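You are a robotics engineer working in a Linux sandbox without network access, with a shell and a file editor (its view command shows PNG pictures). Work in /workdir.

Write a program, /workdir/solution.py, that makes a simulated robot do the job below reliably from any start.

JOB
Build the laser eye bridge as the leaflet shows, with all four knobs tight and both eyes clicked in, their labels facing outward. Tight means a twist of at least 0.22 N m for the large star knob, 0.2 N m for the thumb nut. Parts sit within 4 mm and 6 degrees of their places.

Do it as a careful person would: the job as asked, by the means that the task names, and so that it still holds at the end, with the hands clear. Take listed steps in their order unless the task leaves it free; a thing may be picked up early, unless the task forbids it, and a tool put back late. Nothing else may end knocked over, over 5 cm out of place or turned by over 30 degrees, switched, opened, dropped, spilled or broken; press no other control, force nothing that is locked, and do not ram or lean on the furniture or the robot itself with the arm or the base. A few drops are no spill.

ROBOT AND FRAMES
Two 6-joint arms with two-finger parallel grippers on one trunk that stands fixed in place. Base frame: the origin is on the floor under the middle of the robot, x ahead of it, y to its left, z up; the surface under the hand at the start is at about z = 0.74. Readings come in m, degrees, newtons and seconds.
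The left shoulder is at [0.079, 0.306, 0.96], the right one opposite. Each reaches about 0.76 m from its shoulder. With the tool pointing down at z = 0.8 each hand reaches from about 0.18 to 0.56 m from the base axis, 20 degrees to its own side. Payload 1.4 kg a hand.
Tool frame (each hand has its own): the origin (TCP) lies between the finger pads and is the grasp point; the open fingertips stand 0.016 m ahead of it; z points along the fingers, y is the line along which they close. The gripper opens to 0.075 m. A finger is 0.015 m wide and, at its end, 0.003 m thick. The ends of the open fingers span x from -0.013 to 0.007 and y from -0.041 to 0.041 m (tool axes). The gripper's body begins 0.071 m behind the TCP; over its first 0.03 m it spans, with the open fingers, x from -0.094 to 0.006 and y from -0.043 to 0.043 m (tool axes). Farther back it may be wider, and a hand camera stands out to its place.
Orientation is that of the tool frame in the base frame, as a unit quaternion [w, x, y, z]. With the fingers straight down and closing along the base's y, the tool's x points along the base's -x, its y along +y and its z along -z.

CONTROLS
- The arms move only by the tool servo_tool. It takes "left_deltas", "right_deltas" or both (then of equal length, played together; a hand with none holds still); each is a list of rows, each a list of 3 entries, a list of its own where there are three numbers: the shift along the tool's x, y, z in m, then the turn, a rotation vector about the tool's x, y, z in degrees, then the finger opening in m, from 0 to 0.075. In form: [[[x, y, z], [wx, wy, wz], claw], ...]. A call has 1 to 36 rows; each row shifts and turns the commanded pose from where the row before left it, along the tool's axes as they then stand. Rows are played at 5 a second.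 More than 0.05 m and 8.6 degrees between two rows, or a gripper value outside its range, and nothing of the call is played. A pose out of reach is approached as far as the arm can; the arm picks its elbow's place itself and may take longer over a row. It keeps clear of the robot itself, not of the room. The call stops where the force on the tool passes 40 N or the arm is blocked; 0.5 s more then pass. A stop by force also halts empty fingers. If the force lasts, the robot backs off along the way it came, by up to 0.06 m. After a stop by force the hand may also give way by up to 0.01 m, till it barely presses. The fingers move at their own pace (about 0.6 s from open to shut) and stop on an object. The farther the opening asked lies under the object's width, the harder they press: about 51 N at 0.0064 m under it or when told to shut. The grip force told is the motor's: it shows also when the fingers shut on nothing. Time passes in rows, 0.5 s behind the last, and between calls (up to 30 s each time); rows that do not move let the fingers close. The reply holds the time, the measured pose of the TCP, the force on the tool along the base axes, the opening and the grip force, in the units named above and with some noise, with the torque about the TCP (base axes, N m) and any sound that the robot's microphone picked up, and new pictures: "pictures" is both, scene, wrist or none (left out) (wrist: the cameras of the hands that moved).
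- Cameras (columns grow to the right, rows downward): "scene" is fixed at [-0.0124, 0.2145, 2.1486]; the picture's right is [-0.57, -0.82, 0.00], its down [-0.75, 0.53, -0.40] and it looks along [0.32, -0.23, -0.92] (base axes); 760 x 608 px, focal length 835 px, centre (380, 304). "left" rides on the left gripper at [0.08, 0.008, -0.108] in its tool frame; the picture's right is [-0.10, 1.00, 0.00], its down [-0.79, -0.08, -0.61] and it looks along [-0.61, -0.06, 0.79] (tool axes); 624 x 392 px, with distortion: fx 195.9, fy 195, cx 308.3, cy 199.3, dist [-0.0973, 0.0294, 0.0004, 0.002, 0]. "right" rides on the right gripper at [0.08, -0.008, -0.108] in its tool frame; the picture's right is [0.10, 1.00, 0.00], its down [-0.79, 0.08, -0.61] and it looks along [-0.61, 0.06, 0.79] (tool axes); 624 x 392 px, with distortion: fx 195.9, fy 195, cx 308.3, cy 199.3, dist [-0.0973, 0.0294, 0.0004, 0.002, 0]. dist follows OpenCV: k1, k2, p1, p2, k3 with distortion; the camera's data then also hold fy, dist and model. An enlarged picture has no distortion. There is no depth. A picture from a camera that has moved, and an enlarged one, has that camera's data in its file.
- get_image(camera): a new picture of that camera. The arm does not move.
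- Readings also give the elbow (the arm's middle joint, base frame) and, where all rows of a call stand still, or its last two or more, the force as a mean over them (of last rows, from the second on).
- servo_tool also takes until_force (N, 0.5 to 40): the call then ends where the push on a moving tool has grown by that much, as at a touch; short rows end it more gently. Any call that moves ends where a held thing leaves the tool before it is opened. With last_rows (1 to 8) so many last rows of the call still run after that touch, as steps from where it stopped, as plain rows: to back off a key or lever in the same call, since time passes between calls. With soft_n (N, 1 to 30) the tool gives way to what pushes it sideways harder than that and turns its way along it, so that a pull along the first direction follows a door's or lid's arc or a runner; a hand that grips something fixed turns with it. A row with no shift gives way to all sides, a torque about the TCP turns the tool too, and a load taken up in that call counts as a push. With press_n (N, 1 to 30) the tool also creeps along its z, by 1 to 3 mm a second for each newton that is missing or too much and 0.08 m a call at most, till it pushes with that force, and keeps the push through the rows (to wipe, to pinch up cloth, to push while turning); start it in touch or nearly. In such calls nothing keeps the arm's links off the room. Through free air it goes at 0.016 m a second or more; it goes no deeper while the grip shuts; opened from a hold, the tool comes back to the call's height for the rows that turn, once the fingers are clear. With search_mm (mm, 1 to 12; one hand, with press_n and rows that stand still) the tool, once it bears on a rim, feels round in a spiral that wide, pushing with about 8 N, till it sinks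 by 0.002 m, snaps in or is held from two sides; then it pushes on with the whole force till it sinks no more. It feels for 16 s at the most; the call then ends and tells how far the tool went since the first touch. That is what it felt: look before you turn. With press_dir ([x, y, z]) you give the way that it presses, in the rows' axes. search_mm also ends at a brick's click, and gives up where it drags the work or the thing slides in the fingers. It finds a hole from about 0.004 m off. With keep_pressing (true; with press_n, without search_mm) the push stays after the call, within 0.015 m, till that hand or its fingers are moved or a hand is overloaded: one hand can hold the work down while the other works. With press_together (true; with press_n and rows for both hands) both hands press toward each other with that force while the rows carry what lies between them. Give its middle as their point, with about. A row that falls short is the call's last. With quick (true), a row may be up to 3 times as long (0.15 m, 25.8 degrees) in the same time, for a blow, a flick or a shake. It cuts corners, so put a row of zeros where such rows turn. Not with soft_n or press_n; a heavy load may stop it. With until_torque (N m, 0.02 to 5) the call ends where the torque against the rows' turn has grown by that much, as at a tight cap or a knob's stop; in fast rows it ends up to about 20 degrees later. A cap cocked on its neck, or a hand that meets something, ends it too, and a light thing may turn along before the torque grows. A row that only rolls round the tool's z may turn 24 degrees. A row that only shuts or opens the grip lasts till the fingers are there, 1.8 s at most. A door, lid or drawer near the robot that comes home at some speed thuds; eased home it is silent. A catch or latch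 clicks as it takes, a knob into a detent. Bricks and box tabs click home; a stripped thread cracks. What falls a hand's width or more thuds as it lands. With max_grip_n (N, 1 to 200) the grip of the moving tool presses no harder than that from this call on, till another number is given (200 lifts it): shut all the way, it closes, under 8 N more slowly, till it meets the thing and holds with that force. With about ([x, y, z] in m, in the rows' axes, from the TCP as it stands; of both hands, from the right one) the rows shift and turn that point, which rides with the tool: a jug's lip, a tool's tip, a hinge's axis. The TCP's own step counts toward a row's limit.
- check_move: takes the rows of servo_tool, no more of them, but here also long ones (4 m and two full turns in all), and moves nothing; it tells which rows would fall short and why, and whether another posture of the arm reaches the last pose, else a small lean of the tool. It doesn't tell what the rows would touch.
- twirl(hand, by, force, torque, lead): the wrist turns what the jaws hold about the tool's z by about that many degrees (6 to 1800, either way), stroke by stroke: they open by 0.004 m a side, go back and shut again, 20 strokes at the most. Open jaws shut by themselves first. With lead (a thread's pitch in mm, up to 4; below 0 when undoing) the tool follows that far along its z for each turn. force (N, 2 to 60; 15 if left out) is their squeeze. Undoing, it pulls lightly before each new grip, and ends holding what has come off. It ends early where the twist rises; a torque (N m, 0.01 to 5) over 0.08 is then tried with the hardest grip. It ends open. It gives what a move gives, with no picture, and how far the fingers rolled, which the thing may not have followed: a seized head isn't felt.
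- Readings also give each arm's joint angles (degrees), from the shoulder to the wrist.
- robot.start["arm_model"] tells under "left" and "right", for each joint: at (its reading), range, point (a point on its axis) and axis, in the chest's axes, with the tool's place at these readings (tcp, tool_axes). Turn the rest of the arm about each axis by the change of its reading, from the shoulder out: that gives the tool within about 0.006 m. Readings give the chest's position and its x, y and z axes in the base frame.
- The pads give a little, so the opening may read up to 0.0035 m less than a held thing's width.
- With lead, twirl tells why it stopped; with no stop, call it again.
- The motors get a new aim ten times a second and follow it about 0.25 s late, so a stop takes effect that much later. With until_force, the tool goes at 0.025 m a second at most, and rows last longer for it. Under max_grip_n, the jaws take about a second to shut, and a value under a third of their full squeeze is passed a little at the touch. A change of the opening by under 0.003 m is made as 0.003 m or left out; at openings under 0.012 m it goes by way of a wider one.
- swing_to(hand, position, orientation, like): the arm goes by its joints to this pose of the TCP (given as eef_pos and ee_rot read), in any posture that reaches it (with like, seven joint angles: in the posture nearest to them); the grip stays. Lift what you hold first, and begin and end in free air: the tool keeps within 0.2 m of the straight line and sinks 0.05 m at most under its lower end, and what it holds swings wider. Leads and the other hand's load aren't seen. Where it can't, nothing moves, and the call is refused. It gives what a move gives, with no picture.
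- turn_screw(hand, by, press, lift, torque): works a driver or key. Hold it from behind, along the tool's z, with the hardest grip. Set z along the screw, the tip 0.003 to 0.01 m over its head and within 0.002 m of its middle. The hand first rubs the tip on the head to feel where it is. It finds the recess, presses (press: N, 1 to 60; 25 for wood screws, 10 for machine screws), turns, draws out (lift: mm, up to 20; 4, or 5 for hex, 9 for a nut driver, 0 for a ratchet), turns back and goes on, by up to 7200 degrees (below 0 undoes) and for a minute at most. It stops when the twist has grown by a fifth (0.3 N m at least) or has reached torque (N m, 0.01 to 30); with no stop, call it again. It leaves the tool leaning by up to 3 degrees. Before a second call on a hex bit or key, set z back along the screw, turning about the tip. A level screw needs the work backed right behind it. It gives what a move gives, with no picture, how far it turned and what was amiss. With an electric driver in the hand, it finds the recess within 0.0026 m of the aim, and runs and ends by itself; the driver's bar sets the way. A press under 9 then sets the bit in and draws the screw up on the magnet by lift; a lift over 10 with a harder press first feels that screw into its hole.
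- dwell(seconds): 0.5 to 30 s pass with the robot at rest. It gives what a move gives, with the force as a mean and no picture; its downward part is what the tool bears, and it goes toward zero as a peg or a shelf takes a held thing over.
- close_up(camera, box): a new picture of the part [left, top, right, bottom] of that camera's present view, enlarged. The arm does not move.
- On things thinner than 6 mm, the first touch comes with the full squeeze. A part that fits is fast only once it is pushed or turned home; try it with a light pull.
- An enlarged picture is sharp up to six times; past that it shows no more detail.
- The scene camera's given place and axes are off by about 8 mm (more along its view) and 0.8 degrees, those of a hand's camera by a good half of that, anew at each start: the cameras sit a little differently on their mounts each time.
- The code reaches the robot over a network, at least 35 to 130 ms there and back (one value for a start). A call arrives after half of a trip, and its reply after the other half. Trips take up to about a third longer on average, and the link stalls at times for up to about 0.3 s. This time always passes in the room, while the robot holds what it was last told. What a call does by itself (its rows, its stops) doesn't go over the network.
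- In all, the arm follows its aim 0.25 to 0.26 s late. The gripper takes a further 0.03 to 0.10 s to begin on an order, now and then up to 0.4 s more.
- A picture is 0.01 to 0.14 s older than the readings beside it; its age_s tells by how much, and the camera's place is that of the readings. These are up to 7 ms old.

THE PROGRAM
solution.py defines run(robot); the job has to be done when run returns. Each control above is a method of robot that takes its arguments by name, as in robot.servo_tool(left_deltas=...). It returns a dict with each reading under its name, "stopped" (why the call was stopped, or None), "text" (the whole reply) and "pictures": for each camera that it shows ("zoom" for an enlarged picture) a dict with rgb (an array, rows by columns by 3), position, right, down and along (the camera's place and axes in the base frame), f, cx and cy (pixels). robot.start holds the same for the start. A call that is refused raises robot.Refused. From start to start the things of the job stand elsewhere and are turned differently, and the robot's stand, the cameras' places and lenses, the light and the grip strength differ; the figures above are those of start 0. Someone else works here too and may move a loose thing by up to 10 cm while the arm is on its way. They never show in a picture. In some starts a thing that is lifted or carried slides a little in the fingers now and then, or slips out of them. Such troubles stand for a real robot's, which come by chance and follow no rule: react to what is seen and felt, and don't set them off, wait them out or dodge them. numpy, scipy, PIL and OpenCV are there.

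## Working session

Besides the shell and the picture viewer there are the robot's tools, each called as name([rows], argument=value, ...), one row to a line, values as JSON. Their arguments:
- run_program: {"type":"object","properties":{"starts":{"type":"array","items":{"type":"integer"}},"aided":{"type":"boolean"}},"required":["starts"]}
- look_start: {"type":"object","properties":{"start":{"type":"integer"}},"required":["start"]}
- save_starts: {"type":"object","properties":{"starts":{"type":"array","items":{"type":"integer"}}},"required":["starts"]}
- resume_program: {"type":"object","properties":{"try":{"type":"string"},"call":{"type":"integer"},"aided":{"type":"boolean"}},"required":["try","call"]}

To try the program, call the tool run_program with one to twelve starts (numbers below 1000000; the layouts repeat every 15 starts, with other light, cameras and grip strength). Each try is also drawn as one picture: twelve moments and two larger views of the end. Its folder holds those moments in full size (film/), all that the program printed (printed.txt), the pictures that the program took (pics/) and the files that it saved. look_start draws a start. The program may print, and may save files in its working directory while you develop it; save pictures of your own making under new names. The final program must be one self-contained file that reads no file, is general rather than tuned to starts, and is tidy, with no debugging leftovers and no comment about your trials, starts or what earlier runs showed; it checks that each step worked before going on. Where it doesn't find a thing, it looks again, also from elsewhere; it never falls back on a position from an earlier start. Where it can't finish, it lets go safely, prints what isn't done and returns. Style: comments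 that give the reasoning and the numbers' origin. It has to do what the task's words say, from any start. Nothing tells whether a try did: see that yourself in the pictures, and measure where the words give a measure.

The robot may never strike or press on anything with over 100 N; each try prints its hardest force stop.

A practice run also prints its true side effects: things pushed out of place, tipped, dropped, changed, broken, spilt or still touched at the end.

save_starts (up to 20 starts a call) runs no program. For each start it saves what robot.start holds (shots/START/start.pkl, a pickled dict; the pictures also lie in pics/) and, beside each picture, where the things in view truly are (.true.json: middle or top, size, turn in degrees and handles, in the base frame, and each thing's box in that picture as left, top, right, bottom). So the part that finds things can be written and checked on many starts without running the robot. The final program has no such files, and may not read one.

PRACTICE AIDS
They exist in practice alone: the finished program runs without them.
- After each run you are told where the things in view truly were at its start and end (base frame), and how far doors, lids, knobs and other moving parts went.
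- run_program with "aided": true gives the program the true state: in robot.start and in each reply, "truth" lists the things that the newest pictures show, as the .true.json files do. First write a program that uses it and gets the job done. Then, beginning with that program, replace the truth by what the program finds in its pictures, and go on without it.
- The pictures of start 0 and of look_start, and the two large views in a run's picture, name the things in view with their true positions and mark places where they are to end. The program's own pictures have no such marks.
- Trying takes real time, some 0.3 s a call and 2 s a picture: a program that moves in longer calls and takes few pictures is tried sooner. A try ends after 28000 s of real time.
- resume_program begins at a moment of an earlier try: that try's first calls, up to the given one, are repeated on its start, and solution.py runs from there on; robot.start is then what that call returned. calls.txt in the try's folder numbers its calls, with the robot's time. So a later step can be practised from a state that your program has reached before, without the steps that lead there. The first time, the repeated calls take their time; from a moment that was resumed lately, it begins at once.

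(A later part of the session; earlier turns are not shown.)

```bash
cd /workdir; cat src/50_bench.py src/80_screw.py src/90_job.py
```

```text
# ----------------------------------------------------------------------------------------------
# The bench: what stands where, looking at it, and moving through it
# ----------------------------------------------------------------------------------------------

PARTS = {BAR: 1, STRIP: 1, POST: 2, HANGER: 2, EYE: 2, STAR_KNOB: 2, THUMB_NUT: 2, SPACER: 2}
FURNITURE = [(shift(0.5, 0, TABLE - 0.5), 2, 2, 0.5, 0, 0),           # the table
             (shift(0, 0, 0.8), 0.165, 0.47, 0.1, 0, 0)]              # the stand that carries the arms
# Until the table is surveyed, the hands stay over the height of a post and short of the leaflet's top.
UNSURVEYED = [(shift(0.6, 0, TABLE), 0.45, 1, 0.165, 0, 0), (shift(1, 0, TABLE), 0.25, 1, 0.26, 0, 0)]
BERTH = 0.02                    # kept from everything in transit; the arm cuts corners by about half of it


class Thing:
    """A thing and its pose. It is loose while it is a part that is not built in yet, and `sure`
    once no flip of that pose is in question."""

    def __init__(self, kind, T):
        self.kind, self.T, self.loose, self.sure = kind, T, kind in PARTS, not kind.markings

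    @property
    def middle(self):
        return place(self.T, self.kind.middle)


class SceneCamera:
    name = "scene"

    def __init__(self, robot):
        self.camera_pose = given_pose(robot.start["pictures"]["scene"])
        self.lens = self.view(robot.start["pictures"]["scene"])

    def view(self, picture):
        return View(picture, self.name, self.camera_pose)


class Bench:
    def __init__(self, robot):
        self.robot, self.scene = robot, SceneCamera(robot)
        self.arms = [Arm(robot, "left"), Arm(robot, "right")]
        self.things, self.unknown = [], UNSURVEYED
        self.chance = np.random.default_rng(0)

    def all_of(self, kind):
        return [thing for thing in self.things if thing.kind is kind]

    def around(self, point, radius, without=()):
        """Shapes and poses of the things that come within `radius` of a point."""
        return [(thing.kind.shape, thing.T) for thing in self.things
                if thing not in without and length(thing.middle - point) < radius + thing.kind.radius]

    # -- pictures ------------------------------------------------------------------------------

    def look(self, camera, points=None, margin=0.):
        """A new picture, enlarged round the given points if there are any."""
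        if points is None:
            picture = self.robot.get_image(camera=camera.name)["pictures"][camera.name]
        else:
            lens = camera.lens
            lens.T = camera.camera_pose
            pixels = np.clip(lens.project(points)[0], 0, lens.size)
            low, high = pixels.min(0), pixels.max(0)
            size = (high - low + 2 * lens.pixels(np.mean(points, 0), margin)) / lens.size
            size = np.clip(size.max(), 1 / 6, 0.98) * lens.size            # sharp up to six times
            corner = np.clip((low + high - size) / 2, 0, lens.size - size)
            box = [int(value) for value in (*corner, *(corner + size))]
            picture = self.robot.close_up(camera=camera.name, box=box)["pictures"]["zoom"]
        view = camera.view(picture)
        for arm in self.arms:
            if arm is not camera:
                centres, radii = arm.all_balls()
                view.paint_balls(view.mask, centres, radii + 0.01)
        return view

    def postures(self, arm):
        """Random postures with a fairly upright hand over the table, and their tool poses."""
        low, high = np.array([[-85, -15, 31, 10, -45, -85], [85, 75, 130, 78, 45, 85]]) * DEG
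        links = self.chance.uniform(low, high, (40000, 6))
        tools = arm.true.tool(links)
        good = (np.abs(tools[:, 2, 3] - TABLE - 0.18) < 0.14) & (tools[:, 2, 2] < -np.cos(50 * DEG))
        return links[good], tools[good]

    def vantages(self, points, normals, without=(), count=3):
        """Takes a hand to one place after another from which it sees well the points on faces with
        these normals, and yields its arm there."""
        options = []
        for arm in self.arms:
            links, tools = self.postures(arm)
            eyes = (tools @ arm.true.mount)[:, :3, 3]
            sight = eyes[:, None] - points
            worth = (np.clip((unit(sight) * normals).sum(2), 0.3, 0.65) - 0.3) / np.maximum(length(sight), 0.2)
            best = np.argsort(-worth.mean(1))[:2000]
            worth = worth[best] * arm.sees(tools[best], points, OPEN)
            order = np.argsort(-worth.mean(1))[:400]
            order = order[self.obstacles().gap(*arm.balls(links[best[order]], OPEN)) > 0.025][:80]
            for i, each in zip(best[order], worth[order]):
                for shape, T in self.around(points.mean(0), 0.15, without):
                    each = each * ~shape.hides(place(inverse(T), points), place(inverse(T), eyes[i]))
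                options.append((each.mean() - 0.02 * length(links[i] - arm.links), arm, links[i], eyes[i]))
        for _ in range(count):
            if options:
                _, arm, links, eye = max(options, key=lambda option: option[0])
                options = [option for option in options if length(option[3] - eye) > 0.07]
                self.go(arm, links, OPEN)
                yield arm

    # -- moving --------------------------------------------------------------------------------

    def obstacles(self, without=(), arm=None):
        """All but the given things; for an arm, also the other arm."""
        rows = FURNITURE + self.unknown
        for thing in self.things:
            if thing not in without and all(thing is not each.held for each in self.arms):
                rows = rows + thing.kind.obstacles(thing.T, 0 if thing.kind in PARTS or thing.kind is BASE else 3 * MM)
        for other in self.arms:
            if arm is not None and other is not arm:
                centres, radii = other.all_balls()
                rows = rows + [(frame(p=centre), 0, 0, 0, 0, radius + 0.02)
                               for centre, radius in zip(centres, radii) if radius > 0.03]
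                rows.append((other.tool @ shift(z=-0.05), 0.1, 0.07, 0.07, 0, 0))
        return Obstacles(rows)

    def route(self, arm, goal, width, berth=BERTH):
        """Joint-space corners of a free way to `goal`: direct, else over raised or random waypoints."""
        obstacles, load = self.obstacles(arm=arm), arm.load
        ends = np.array([arm.aim, goal])
        tips, gaps = arm.true.tool(ends)[:, :3, 3], obstacles.gap(*arm.balls(ends, width, load))
        checked = {}

        def free(a, b):
            key = (a.tobytes(), b.tobytes())
            if key not in checked:
                path = np.linspace(a, b, 3 + int(np.abs(b - a) @ [1, 1, 1, 0.6, 0.6, 0.3] / (2 * DEG)))
                # Near a tight end the berth may be less; it has to widen on the way out.
                away = length(arm.true.tool(path)[:, None, :3, 3] - tips)
                need = np.minimum((gaps + 0.2 * np.maximum(away - 0.02, 0)).min(1), berth) - 2 * MM
                checked[key] = all((obstacles.gap(*arm.balls(path[part::4], width, load)) >= need[part::4]).all()
                                   for part in (2, 0, 1, 3) if part < len(path))
            return checked[key]

        def raised(links):
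            moves = [(0, 0), (7, 0), (15, 0), (15, 20), (28, 0), (28, 25), (42, 15)]
            return [np.clip(links + np.array([0, -up - back, back, up, 0, 0]) * DEG,
                            np.minimum(links, JOINT_LOW), np.maximum(links, JOINT_HIGH)) for up, back in moves]

        starts, finishes = ([via for via in raised(end) if free(end, via)] for end in ends)
        pairs = sorted(itertools.product(starts, finishes), key=lambda pair: length(np.array(pair) - ends).sum())
        for a, b in pairs:
            if free(a, b):
                return [ends[0], a, b, goal]
        for _ in range(60 if pairs else 0):
            a, b = pairs[self.chance.integers(len(pairs))]
            via = np.clip((a + b) / 2 + self.chance.normal([0, -20, 10, 0, 0, 0], 20) * DEG, JOINT_LOW, JOINT_HIGH)
            if free(a, via) and free(via, b):
                return [ends[0], a, via, b, goal]
        if berth > BERTH / 3:
            return self.route(arm, goal, width, berth / 2)
        raise Mishap("there is no free way for the %s hand" % arm.name)

    def go(self, arm, goal, opening=None, pace=1.):
        """Takes an arm to the given links, after the other has made room."""
        for other in self.arms:
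            if other is not arm and goal is not arm.home:
                self.park(other)
        if not arm.held and opening is not None and opening < arm.opening:
            arm.grip(opening)
        stopped = arm.follow(arm.paced(self.route(arm, goal, arm.width), pace))
        if stopped:
            raise Mishap("the %s hand was stopped on its way: %s" % (arm.name, stopped))
        if not arm.held and opening is not None and opening > arm.opening:
            arm.grip(opening)

    def park(self, arm):
        if np.abs(arm.links - arm.home).max() > 5 * DEG:
            self.go(arm, arm.home)


# ----------------------------------------------------------------------------------------------
# Screwing a knob down
# ----------------------------------------------------------------------------------------------

PITCH = 1.25 * MM
# A seated knob resists by 0.02 N m more with each degree. About 0.1 N m of a reading is the wrist's
# own friction, so this reading is well over the 0.22 N m that the job asks for.
TIGHT = 0.5


class Screwing(Joining):
    """The arms cannot point straight down this far out, so the leaning hand swings round the knob."""

    def wrench(self, thing):
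        """The best arm, its tool pose at the start of a stroke, and the stroke: a whole number of lobes."""
        kind, obstacles = thing.kind, Obstacles(self.bench.obstacles([thing]).rows[1:])
        upright = frame(p=thing.T[:3, 3]) @ turn(2, np.arctan2(thing.T[1, 0], thing.T[0, 0]))
        tools = (upright @ turn(2, -np.arange(0, 360, 10) * DEG))[:, None] @ kind.grasps[kind.costs == 0]
        options = []
        for arm in self.bench.arms:
            costs = strain(arm, tools, kind.widths[0] + RELEASE, shift(z=np.array([-0.008, 0.01])), obstacles, True)
            for steps in (6, 12, 18):
                worst = np.max([np.roll(costs, -step, 0) for step in range(steps + 1)], 0)
                best = np.unravel_index(worst.argmin(), worst.shape)
                options.append((worst[best] + 24 / steps, arm, tools[best], steps * 10 * DEG))
        cost, *best = min(options, key=lambda option: option[0])
        if np.isinf(cost):
            raise Mishap("no hand can turn the %s" % kind.name)
        return best

    def screw_down(self, seat):
        bench, thing = self.bench, seat.thing
        home = frame(thing.T[:3, :3], place(bench.all_of(BASE)[0].T, seat.local[:3, 3]))
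        (arm, tool, stroke), flats, assumed = self.wrench(thing), thing.kind.widths[0], thing.T
        bench.go(arm, self.above(arm, tool, flats + RELEASE), flats + RELEASE)
        height = self.gauge(arm, seat, thing, home)
        if height is None:
            thing.T = assumed
            raise Mishap("the %s cannot be made out on its thread" % thing.kind.name)
        axis = thing.T[:3, 3]
        tool = frame(p=axis - assumed[:3, 3]) @ tool
        arm.line(tool)
        arm.settle(tool, spread(1, 1.5), rounds=3)

        def poses(start, end, step):
            angles = np.linspace(start, end, 2 + int(abs(end - start) / step))[1:]
            return about(axis, turn(2, -angles)) @ tool

        def angle():
            return -difference(arm.tool, about(axis, turn(2, -stroke / 2)) @ tool)[5] + stroke / 2

        tight, descent = False, PITCH * stroke / (2 * np.pi)
        for count in range(int((height + 2 * PITCH) / descent) + 2):
            # 3 mm under the knob's width, the grip is half as hard as it can be and slips before it can do harm.
            arm.grip(flats - 3 * MM)
            arm.aim = arm.links
            watch = {"until_torque": 0.12} if height < PITCH + descent else {}      # a watched turn is slow
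            if arm.bear_down(poses(0, stroke, 7 * DEG), TOUCH * (count < 3), **watch) or arm.twist > TIGHT / 2:
                tight = self.tighten(arm, stroke - angle())
            arm.relax()
            arm.grip(flats + RELEASE)
            if tight:
                break
            sunk = min(descent, max(height, 0))
            height, axis, tool = height - sunk, axis - sunk * UP, shift(z=-sunk) @ tool
            arm.aim = arm.links
            arm.follow(arm.paced(np.vstack([arm.links, arm.true.links(poses(angle(), 0, 15 * DEG))]), 1.15))
        closing = arm.tool[:3, 1]
        thing.T = frame(p=axis) @ turn(2, np.arctan2(-closing[0], closing[1]))
        height = self.inspect(seat, thing, home, arm)
        thing.T = frame(thing.T[:3, :3], home[:3, 3] + (height or 0) * UP)
        if not tight or height is None or height > 1.5 * MM:
            raise Mishap("the %s is not tight yet" % thing.kind.name)
        seat.done = True

    @staticmethod
    def tighten(arm, room_left):
        """Turns on with the hardest grip, in steps that add 0.3 N m at the most. True once the knob is tight."""
        arm.grip(0)
        arm.aim, start = arm.links, arm.tool
        for angle in np.arange(2 * DEG, min(room_left + 8 * DEG, 50 * DEG), 2 * DEG):
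            arm.bear_down([about(place(start, PINCH), turn(2, -angle)) @ start], 0)
            if arm.twist > TIGHT:
                return True
        return False
# ----------------------------------------------------------------------------------------------
# The job
# ----------------------------------------------------------------------------------------------

TRIES = 40                      # steps, mishaps included, that one seat may take; it needs 2 to 6


class Job:
    last_seen = None

    def __init__(self, robot):
        self.bench = Bench(robot)
        self.survey, self.hands, self.seats = Survey(self.bench), Screwing(self.bench), leaflet_steps()

    def get_ready(self):
        bench = self.bench
        for arm in bench.arms:
            arm.swing(arm.home)
            arm.take_stock()
        if not self.survey.find([BASE]):
            raise GiveUp("the base is nowhere to be seen")
        Calibrator(bench).run()
        self.survey.find()
        bench.unknown = [] if bench.all_of(LEAFLET) else UNSURVEYED[1:]

    def holder(self):
        return next((arm for arm in self.bench.arms if arm.held), None)

    def loose(self, kind):
        return [thing for thing in self.bench.all_of(kind) if thing.loose]

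    def advance(self, seat):
        """Takes one step toward filling a seat."""
        if seat.thing:
            self.hands.screw_down(seat)
        elif self.holder():
            self.deliver(self.holder(), seat)
        else:
            self.fetch(seat)

    def fetch(self, seat):
        bench = self.bench
        self.survey.scan(bench.scene)           # someone may have moved things
        if not self.loose(seat.kind):
            self.survey.find([seat.kind], self.last_seen)
        if not self.loose(seat.kind):
            raise GiveUp("the %s is nowhere to be seen" % seat.kind.name)
        options = [(Plan(bench, thing, seat).pick(), thing) for thing in self.loose(seat.kind) if thing.sure]
        options = [(choice, thing) for choice, thing in options if np.isfinite(choice.cost)]
        unsure = [thing for thing in self.loose(seat.kind) if not thing.sure]
        if not options and not unsure:
            raise GiveUp("the %s is out of reach" % seat.kind.name)
        if not options:
            self.hands.orient(min(unsure, key=lambda thing: thing.middle[0]))
            return
        choice, thing = min(options, key=lambda option: option[0].cost)
        self.last_seen = thing.middle
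        self.hands.pick(thing, choice)

    def deliver(self, arm, seat):
        index, T = Plan(self.bench, arm.held, seat).put(arm, not arm.held.sure)
        self.last_seen = T[:3, 3]
        if index:
            self.hands.put_down(arm, T)
        else:
            self.hands.join(arm, seat, T)

    def recover(self):
        """After a mishap: notes what has left the hands, and draws them back from whatever they touch."""
        bench = self.bench
        reply = bench.robot.dwell(seconds=1)
        for arm in bench.arms:
            arm.take(reply)
            if arm.held and arm.width < 3 * MM:
                self.last_seen = place(arm.tool @ arm.in_hand, arm.held.kind.middle)
                bench.things.remove(arm.held)
                arm.held = None
            if bench.obstacles().gap(*arm.balls(arm.links, arm.width, arm.load)) < BERTH / 2:
                self.hands.rise(arm)

    def fill(self, seat):
        shaken, tries = False, 0
        while not seat.done:
            tries += 1
            if tries > TRIES:
                raise GiveUp("the %s cannot be put in its place" % seat.kind.name)
            try:
                if shaken:
                    shaken = False
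                    self.recover()
                self.advance(seat)
            except Mishap as mishap:
                print("Step not done, as %s; trying again." % mishap)
                shaken = True

    def build(self):
        for seat in self.seats:
            self.fill(seat)

    def stand_clear(self):
        """Sets down whatever is still held, and takes both hands away."""
        for _ in range(4):
            try:
                self.recover()
                arm = self.holder()
                if arm:
                    seat = next(seat for seat in self.seats if not seat.done)
                    self.hands.put_down(arm, Plan(self.bench, arm.held, seat).put(arm, True)[1])
                for arm in self.bench.arms:
                    self.bench.park(arm)
                return
            except Mishap as mishap:
                print("The hands are not clear yet, as %s." % mishap)


def run(robot):
    job = Job(robot)
    try:
        job.get_ready()
        job.build()
        print("The bridge is built: all four knobs are tight and both eyes are clicked in.")
    except (GiveUp, Mishap) as reason:
        print("Stopped, as %s. Not done: %s." % (reason, ", ".join(seat.kind.name for seat in job.seats if not seat.done)))
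    job.stand_clear()
```

```bash
cd /workdir; cat src/60_plan.py src/55_survey.py
```

```text
# ----------------------------------------------------------------------------------------------
# Planning: which hand takes a thing how, and where it is set down on the way
# ----------------------------------------------------------------------------------------------

LIFT = 0.035                    # a hand comes down on a thing, and leaves with it, straight over this height
LEAD_IN = np.array([0., -8., 10.]) * MM         # where a part arrives, from its first touch with its seat
FIRST_TURN = 70 * DEG           # a knob is turned this far onto its thread before it is let go
REGRASP = 4.                    # the cost of setting a thing down and taking it anew
# Ways to close on a thing: skew about the upright and lean of the jaws (degrees), room between them
# (mm), cost. Jaws that are askew turn the thing or hold it by their edges, which is good enough to fetch it.
CLOSINGS = [(0, 0, 18, 0.), (0, 0, 9, 0.6)] + [
    (sign * skew, sign * lean, spare, cost) for sign in (-1, 1) for skew, lean, spare, cost
    in ((10, 0, 20, 1.5), (20, 0, 30, 3.), (35, 0, 45, 5.), (50, 0, 60, 8.), (0, 10, 14, 3.), (0, 20, 16, 6.))]
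RELEASE = 12 * MM               # room between the jaws on letting go

Choice = namedtuple("Choice", "cost arm tool opening")


class Seat:
    """Where a part belongs, in millimetres from the base's origin.

    depth:    its way down from the first touch
    supports: the kinds by whose outlines the seat is measured
    marks:    the points of the part that touch first
    """

    def __init__(self, kind, where, depth, supports, marks=((0, 0, 0),)):
        self.kind, self.local, self.depth, self.supports = kind, frame(p=np.array(where) * MM), depth * MM, supports
        self.marks = np.array(marks) * MM
        self.screwed = kind in (STAR_KNOB, THUMB_NUT)
        # A hanger slides down the side of the bar, an eye down the hanger's web.
        self.guided = kind in (HANGER, EYE)
        # How well the part is lined up. The gaps are 1.5 mm a side at the least, counting the chamfers.
        twist = 0.3 if len(marks) > 1 else 20 if len(kind.copies) > 4 else 1.5
        self.tolerance = spread([0.6, 0.6, 1.5], [1.3, 1.3, twist])
        self.thing, self.done = None, False

    def poses(self, base):
        """The part's poses there that count as the same; a knob may start at any angle."""
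        return base @ self.local @ (turns(36) if self.screwed else self.kind.copies)

    def motions(self, base):
        """How the part moves about there, in the world's axes."""
        motions = [shift(z=self.depth), frame(p=base[:3, :3] @ LEAD_IN + self.depth * UP), np.eye(4)]
        if self.screwed:
            motions += [about((base @ self.local)[:3, 3], turn(2, -FIRST_TURN * share)) for share in (0.5, 1)]
        return np.array(motions)


def leaflet_steps():
    """The seats in the leaflet's order."""
    post, spacer = SOCKET_FLOOR + POST_TOP, SOCKET_FLOOR + POST_BODY
    bar = spacer + SPACER_TOP
    top, hanger = bar + BAR_TOP, bar + BAR_TOP - TAB_BOTTOM
    frames = [POST, SPACER, BAR]
    sides = (1, -1)             # first the side away from the rack, so that no post stands in the other's way
    return [Seat(STRIP, (0, FRAME_Y, PLATE_TOP), FRAME_TOP - PLATE_TOP, [BASE], [(-55, 0, 0), (55, 0, 0)]),
            *(Seat(POST, (s * SOCKET_X, 0, SOCKET_FLOOR), SOCKET_TOP - SOCKET_FLOOR, [BASE]) for s in sides),
            *(Seat(SPACER, (s * SOCKET_X, 0, spacer), post - spacer, [POST]) for s in sides),
            Seat(BAR, (0, 0, bar), post - bar, [POST, SPACER], [(s * SOCKET_X, 0, 0) for s in sides]),
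            *(Seat(STAR_KNOB, (s * SOCKET_X, 0, top), post - top, frames) for s in sides),
            *(Seat(HANGER, (s * STUD_X, 0, hanger), BAR_STUD_TOP - BAR_TOP, frames, [(0, 0, TAB_BOTTOM)])
              for s in sides),
            *(Seat(THUMB_NUT, (s * STUD_X, 0, hanger + TAB_TOP), bar + BAR_STUD_TOP - hanger - TAB_TOP, frames)
              for s in sides),
            *(Seat(EYE, (s * STUD_X, POCKET_Y, hanger + POCKET_FLOOR), POCKET_TOP - POCKET_FLOOR, [HANGER])
              for s in sides)]


def strain(arm, tools, openings, motions, obstacles=None, fine=False):
    """How awkward each tool pose is, with the given motions round it; infinite where it cannot be done."""
    shape, tools = tools.shape[:-2], tools.reshape(-1, 4, 4)
    cost = np.full(len(tools), np.inf)
    live = np.flatnonzero(tools[:, 2, 2] < -np.cos(68 * DEG))
    live = live[room(arm.true.links(tools[live], 0)) > -8 * DEG]
    openings = np.broadcast_to(openings, shape).ravel()
    heights = tools[live, 2, :3] @ arm.centres.T + np.outer(tools[live, 2, 1] * openings[live], arm.opens) - arm.radii
    live = live[heights.min(1) + tools[live, 2, 3] > TABLE + 0.5 * MM]
    links = arm.true.links(motions[:, None] @ tools[live], 1 if obstacles is None else 2)
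    spare = room(links).min(0)
    live, links, spare = live[spare > 0], links[:, spare > 0], spare[spare > 0]
    openings = openings[live]
    # Best is an arm that is far from its limits, hardly leans its tool, and keeps its wrist straight.
    cost[live] = (1.5 * np.exp(-spare / (7 * DEG)) + 2 * (1 + tools[live, 2, 2])
                  + (links[0] / (90 * DEG)) ** 2 @ [0.3, 0.5, 0, 0, 0.6, 0.4])
    # The straighter the elbow, the more a millimetre's rounding of the command stirs the joints.
    bend = links[0, :, 2] - ELBOW_STRAIGHT
    cost[live] += (np.maximum(70 * DEG - bend, 0) / (12 * DEG if fine else 25 * DEG)) ** 2
    if obstacles is not None and len(live):
        gap = obstacles.gap(*arm.balls(links, openings)).min(0)
        cost[live] += np.where(gap > 0.5 * MM, 2.5 * np.exp(-np.abs(gap) / (3 * MM)), np.inf)
    return cost.reshape(shape)


class Plan:
    """The cheapest way to bring a thing to its seat.

    Each resting place gets the cost of the rest of the way from there. Places on the table are
    checked against their neighbours only once a way leads over them.
    """

    def __init__(self, bench, thing, seat, without=(), extra=()):
        self.bench, self.thing, self.kind = bench, thing, thing.kind
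        # The first obstacle is the table, which fingertips may come closer to than to anything else.
        self.obstacles = obstacles = Obstacles(bench.obstacles([thing, *without]).rows[1:] + list(extra))
        base = bench.all_of(BASE)[0].T
        self.places, self.motions = [seat.poses(base)], [seat.motions(base)]      # the seat is place 0
        self.costs = np.array([[self.row(arm, 0, obstacles)] for arm in bench.arms])
        self.checked, self.togo, self.onward = {(0, 0), (1, 0)}, np.zeros(1), np.zeros((1, 2), int)
        self.fees = [0.]

    def row(self, arm, index, obstacles=None):
        tools = self.places[index][:, None] @ self.kind.grasps
        return strain(arm, tools, self.kind.widths + RELEASE, self.motions[index], obstacles, index == 0).min(0)

    def add_places(self):
        """Free patches of the table between robot and base, and all ways to lie steadily on them."""
        kind, obstacles = self.kind, self.obstacles
        spots = np.array(list(itertools.product(np.arange(0.25, 0.48, 0.02), np.arange(-0.46, 0.47, 0.02), [TABLE])))
        free = np.minimum(obstacles.distances(spots + 0.01 * UP).min(1), kind.radius + 0.07) - 0.05 * np.abs(spots[:, 1])
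        for _ in range(7):
            spot = spots[free.argmax()]
            free[length(spots - spot) < 0.09] = -1
            for rest in kind.steady_rests:
                for heading in kind.headings(rest, 20 * DEG):
                    T = kind.resting(turn(2, heading) @ rest, spot)
                    if obstacles.gap(place(T, kind.balls), 0) > 0.018:
                        self.places.append(T @ kind.copies)
                        self.motions.append(shift(z=np.array([0, LIFT])))
                        self.fees.append(REGRASP + (rest is not kind.rests[0]))
        more = [[self.row(arm, index) for index in range(1, len(self.places))] for arm in self.bench.arms]
        self.costs = np.concatenate([self.costs, np.reshape(more, (2, -1, len(kind.grasps)))], 1)
        self.settle_costs()

    def settle_costs(self):
        """`togo`: the cost from each place to the seat; `onward`: by which arm and to which place."""
        count = len(self.places)
        self.togo = np.r_[0, np.full(count - 1, np.inf)]
        for _ in range(3):
            ahead = self.costs + self.togo[:, None]
            ways = (self.costs + (ahead.min(1) + self.kind.costs)[:, None]).swapaxes(0, 1).reshape(count, -1)
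            sides, grasps = np.divmod(ways.argmin(1), len(self.kind.grasps))
            self.togo = np.r_[0, ways.min(1)[1:]] + self.fees
            self.onward = np.c_[sides, ahead.argmin(1)[sides, grasps]]

    def confirmed(self, side, index):
        """Checks the way on from setting the thing down at a place. False if that has changed the costs."""
        stops = [(side, index)]
        while index and len(stops) < 9:
            side, after = self.onward[index]
            stops, index = stops + [(side, index), (side, after)], after
        new = set(stops) - self.checked
        for side, index in new:
            self.costs[side, index] = self.row(self.bench.arms[side], index, self.obstacles)
        self.checked |= new
        if new:
            self.settle_costs()
        return not new

    def takings(self):
        """For each arm, closing and grasp: the cost of taking the thing where it lies, and the best tool pose."""
        kind, thing = self.kind, self.thing
        tools = thing.T @ kind.copies[:, None] @ kind.grasps
        pinches, body = (tools @ frame(p=PINCH))[..., :3, 3], Obstacles(kind.obstacles(thing.T))
        motions, every = shift(z=np.array([0, LIFT / 2, LIFT])), np.arange(len(kind.grasps))
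        costs, poses = [], []
        for arm, (skew, lean, spare, extra) in itertools.product(self.bench.arms, CLOSINGS):
            openings = np.minimum(kind.widths + spare * MM, OPEN)
            twist = Rotation.from_rotvec((skew * UP + lean * np.cross(UP, tools[..., :3, 1])).reshape(-1, 3) * DEG)
            skewed = (shift(z=openings / 2 * np.sin(abs(lean) * DEG))
                      @ about(pinches, frame(twist.as_matrix()).reshape(tools.shape)) @ tools)
            cost = strain(arm, skewed, openings, motions, self.obstacles)
            live = np.isfinite(cost)
            if (skew or lean) and live.any():
                balls = arm.balls(arm.true.links(skewed[live]), np.broadcast_to(openings, live.shape)[live])
                cost[live] += np.where(body.gap(*balls) > 2.5 * MM, 0, np.inf)
            costs.append(cost.min(0) + extra + kind.costs)
            poses.append(skewed[cost.argmin(0), every])
        return np.reshape(costs, (2, len(CLOSINGS), -1)), np.reshape(poses, (2, len(CLOSINGS), -1, 4, 4))

    def pick(self, to_table=False):
        """The best way to take the thing now. With `to_table` it is not to go to its seat yet."""
        costs, tools = self.takings()
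        rough = np.array([to_table or max(abs(skew), abs(lean)) > 10 for skew, lean, _, _ in CLOSINGS])
        while True:
            ahead = (self.costs + self.togo[:, None])[:, None].repeat(2, 1)
            ahead[:, 1, 0] = np.inf
            total = costs + ahead.min(2)[:, rough.astype(int)]
            best = side, closing, grasp = np.unravel_index(total.argmin(), total.shape)
            if len(self.places) == 1 and total[best] > REGRASP + 3 and np.isfinite(costs).any():
                self.add_places()
                if len(self.places) > 1:
                    continue
            if np.isinf(total[best]) or self.confirmed(side, ahead[side, int(rough[closing]), :, grasp].argmin()):
                opening = min(self.kind.widths[grasp] + CLOSINGS[closing][2] * MM, OPEN)
                return Choice(total[best], self.bench.arms[side], tools[best], opening)

    def put(self, arm, to_table=False):
        """The best place for the thing as it now sits in the hand: its index and the thing's pose there."""
        grasp, side = inverse(arm.in_hand), self.bench.arms.index(arm)

        def costs_at(index, obstacles=None):
            return strain(arm, self.places[index] @ grasp, arm.width + RELEASE, self.motions[index], obstacles, index == 0)

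        options = [costs_at(0, self.obstacles) + (np.inf if to_table else 0)]
        if len(self.places) == 1 and options[0].min() > REGRASP + 3:
            self.add_places()
        options += [costs_at(index) for index in range(1, len(self.places))]
        exact = {0}
        while True:
            total = np.array([option.min() for option in options]) + self.togo
            index = total.argmin()
            if np.isinf(total[index]):
                raise Mishap("there is no place for the %s" % self.kind.name)
            if index not in exact:
                options[index] = costs_at(index, self.obstacles)
                exact.add(index)
            elif self.confirmed(side, index):
                return index, self.places[index][options[index].argmin()]
# ----------------------------------------------------------------------------------------------
# Finding the things
# ----------------------------------------------------------------------------------------------

class Survey:
    def __init__(self, bench):
        self.bench = bench

    def missing(self):
        wanted = {BASE: 1, LEAFLET: 1, RACK: 1, **PARTS}
        return [kind for kind, count in wanted.items() if len(self.bench.all_of(kind)) < count]

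    def viewpoints(self, near=None):
        """The scene camera, and then the hands' cameras from high over the table."""
        bench = self.bench
        if not any(arm.held for arm in bench.arms):
            for arm in bench.arms:
                bench.park(arm)
        yield bench.scene
        stops = []
        for arm, (heading, out, tilt) in itertools.product(bench.arms, (
                (-25, 0.28, 15), (15, 0.28, 15), (-55, 0.3, 10), (-40, 0.42, 25), (0, 0.42, 25), (40, 0.3, 10))):
            heading *= arm.side * DEG
            T = frame(p=np.r_[arm.shoulder[:2], 1.] + out * level_axis(heading / DEG)) @ pointing(heading, tilt * DEG)
            stops.append((0 if near is None else length(place(T, [0, 0, 0.28]) - near), arm, arm.true.links(T)))
        for _, arm, links in sorted(stops, key=lambda stop: stop[0]):
            try:
                bench.go(arm, links)
                yield arm
            except Mishap:
                continue

    def find(self, kinds=None, near=None):
        """Looks from more and more places till none of the kinds is missing."""
        for camera in self.viewpoints(near):
            self.scan(camera, kinds)
            if not any(kinds is None or kind in kinds for kind in self.missing()):
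                return True
        return False

    def scan(self, camera, kinds=None):
        """Forgets loose things that are not where they were, and puts names to unexplained patches."""
        bench = self.bench
        wide = bench.look(camera)
        for arm in bench.arms:
            if arm.held:
                wide.paint(wide.mask, arm.held.kind.shape, arm.tool @ arm.in_hand, 4 * MM)
        table = TableMap(wide, wide.mask)
        for thing in list(bench.things):
            if thing.loose and thing.kind is not POST and self.filled(table, thing.kind, thing.T, thing) < 0.3:
                bench.things.remove(thing)
        tried = []
        while True:
            wanted = [kind for kind in self.missing() if kinds is None or kind in kinds]
            known = np.zeros_like(wide.mask)
            for thing in bench.things:
                wide.paint(known, thing.kind.shape, thing.T, 4 * MM if thing.kind in PARTS else 7 * MM)
            blobs = [blob for blob in table.blobs(known) if self.suspects(blob, wanted)
                     and not any(colour == blob.colour and length(blob.points.mean(0) - middle) < 6 * MM
                                 for middle, colour in tried)]
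            if not blobs:
                return
            blob = max(blobs, key=lambda blob: len(blob.points))
            if not self.identify(camera, table, blob, self.suspects(blob, wanted)):
                tried.append((blob.points.mean(0), blob.colour))

    def filled(self, table, kind, T, thing=None):
        """The share of a thing's silhouette that stands out from the table; 1 if little of it is in view."""
        if any(thing is not None and arm.held is thing for arm in self.bench.arms):
            return 1.
        own, others = np.zeros((2,) + table.view.mask.shape, np.uint8)
        table.view.paint(own, kind.shape, T)
        for other in self.bench.things:
            if other is not thing:
                table.view.paint(others, other.kind.shape, other.T)
        cells = table.covers(own)
        shown = cells & table.seen & ~table.covers(others)
        return table.odd[shown].mean() if shown.sum() > max(0.6 * cells.sum(), 20) else 1.

    @staticmethod
    def suspects(blob, kinds):
        """The kinds whose colour and size would make such a patch, even if half hidden or not alone."""
        area, span = len(blob.points) * CELL ** 2, length(np.ptp(blob.points, axis=0))
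        return [kind for kind in kinds if kind.colour == blob.colour and span > 0.7 * kind.radius
                and (kind is LEAFLET) == (area > 0.045) and area > (0.012 if kind is BASE else 0)]

    def identify(self, camera, table, blob, kinds):
        bench, wide = self.bench, table.view
        view = wide if kinds == [LEAFLET] else bench.look(camera, blob.points[::3], 0.02)
        pixel, offsets = wide.project(blob.points)[0].mean(0), blob.points - blob.points.mean(0)
        long_way = np.linalg.eigh(offsets.T @ offsets)[1][:, 2]
        others = bench.around(blob.points.mean(0), 0.15 + length(offsets).max())
        sigma = spread([15, 15, 2], [0.4, 0.4, 10]) if len(bench.things) else spread(15, [2, 2, 10])
        best, score = None, FOUND
        for usual in (True, False):
            for kind in kinds:
                for rest in kind.rests[:1] if usual else kind.rests[1:]:
                    middle = wide.at_height(pixel, place(rest, kind.middle)[2])
                    poses = [kind.resting(turn(2, heading) @ rest, middle)
                             for heading in self.headings(kind, rest, long_way)]
                    radius = 0.012 + abs(length(offsets).max() - kind.radius)
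                    if kind is LEAFLET:
                        poses, radius = self.leaflet_poses(blob), 0.06
                    found = locate(kind.shape, poses, [view], radius, sigma, others)
                    if found.quality > score and self.plausible(kind, found, view, table):
                        best, score = Thing(kind, found.T), found.quality
            if score > 0.8:
                break
        if best:
            bench.things.append(best)
            if best.kind is RACK:
                self.posts_in(best, camera)
        return best

    def plausible(self, kind, found, view, table):
        whole = View.__new__(View)
        whole.__dict__.update(view.__dict__, shows=lambda points: np.ones(len(points), bool))
        return (found.support > 0.4 * len(outline(kind.shape, found.T, whole).points)
                and self.filled(table, kind, found.T) > 0.45)

    @staticmethod
    def headings(kind, rest, long_way):
        """A long thing lies along its patch; a compact one may be turned any way."""
        headings = kind.headings(rest, min(12 * DEG, 6 * MM / kind.radius))
        corners = place(rest, kind.corners)[:, :2]
        sizes, axes = np.linalg.eigh(np.cov(corners.T))
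        if sizes[1] > 6 * sizes[0] and kind.radius > 0.06:
            across = turn(2, headings)[:, :2, :2] @ axes[:, 0] @ long_way[:2]
            headings = headings[np.abs(across) < np.sin(12 * DEG)]
        return headings

    @staticmethod
    def leaflet_poses(blob):
        """The board stands on the near edge of its patch and faces the robot."""
        near = blob.points[blob.points[:, 0] < blob.points[:, 0].min() + 0.07]
        foot = np.r_[near[:, 0].mean() - 0.02, near[:, 1].mean(), TABLE]
        return frame(p=foot) @ turn(2, np.arange(-120, -59, 2) * DEG)

    def posts_in(self, rack, camera):
        bench = self.bench
        for hole in RACK_HOLES:
            if POST in self.missing():
                bench.things.append(Thing(POST, rack.T @ hole))
```

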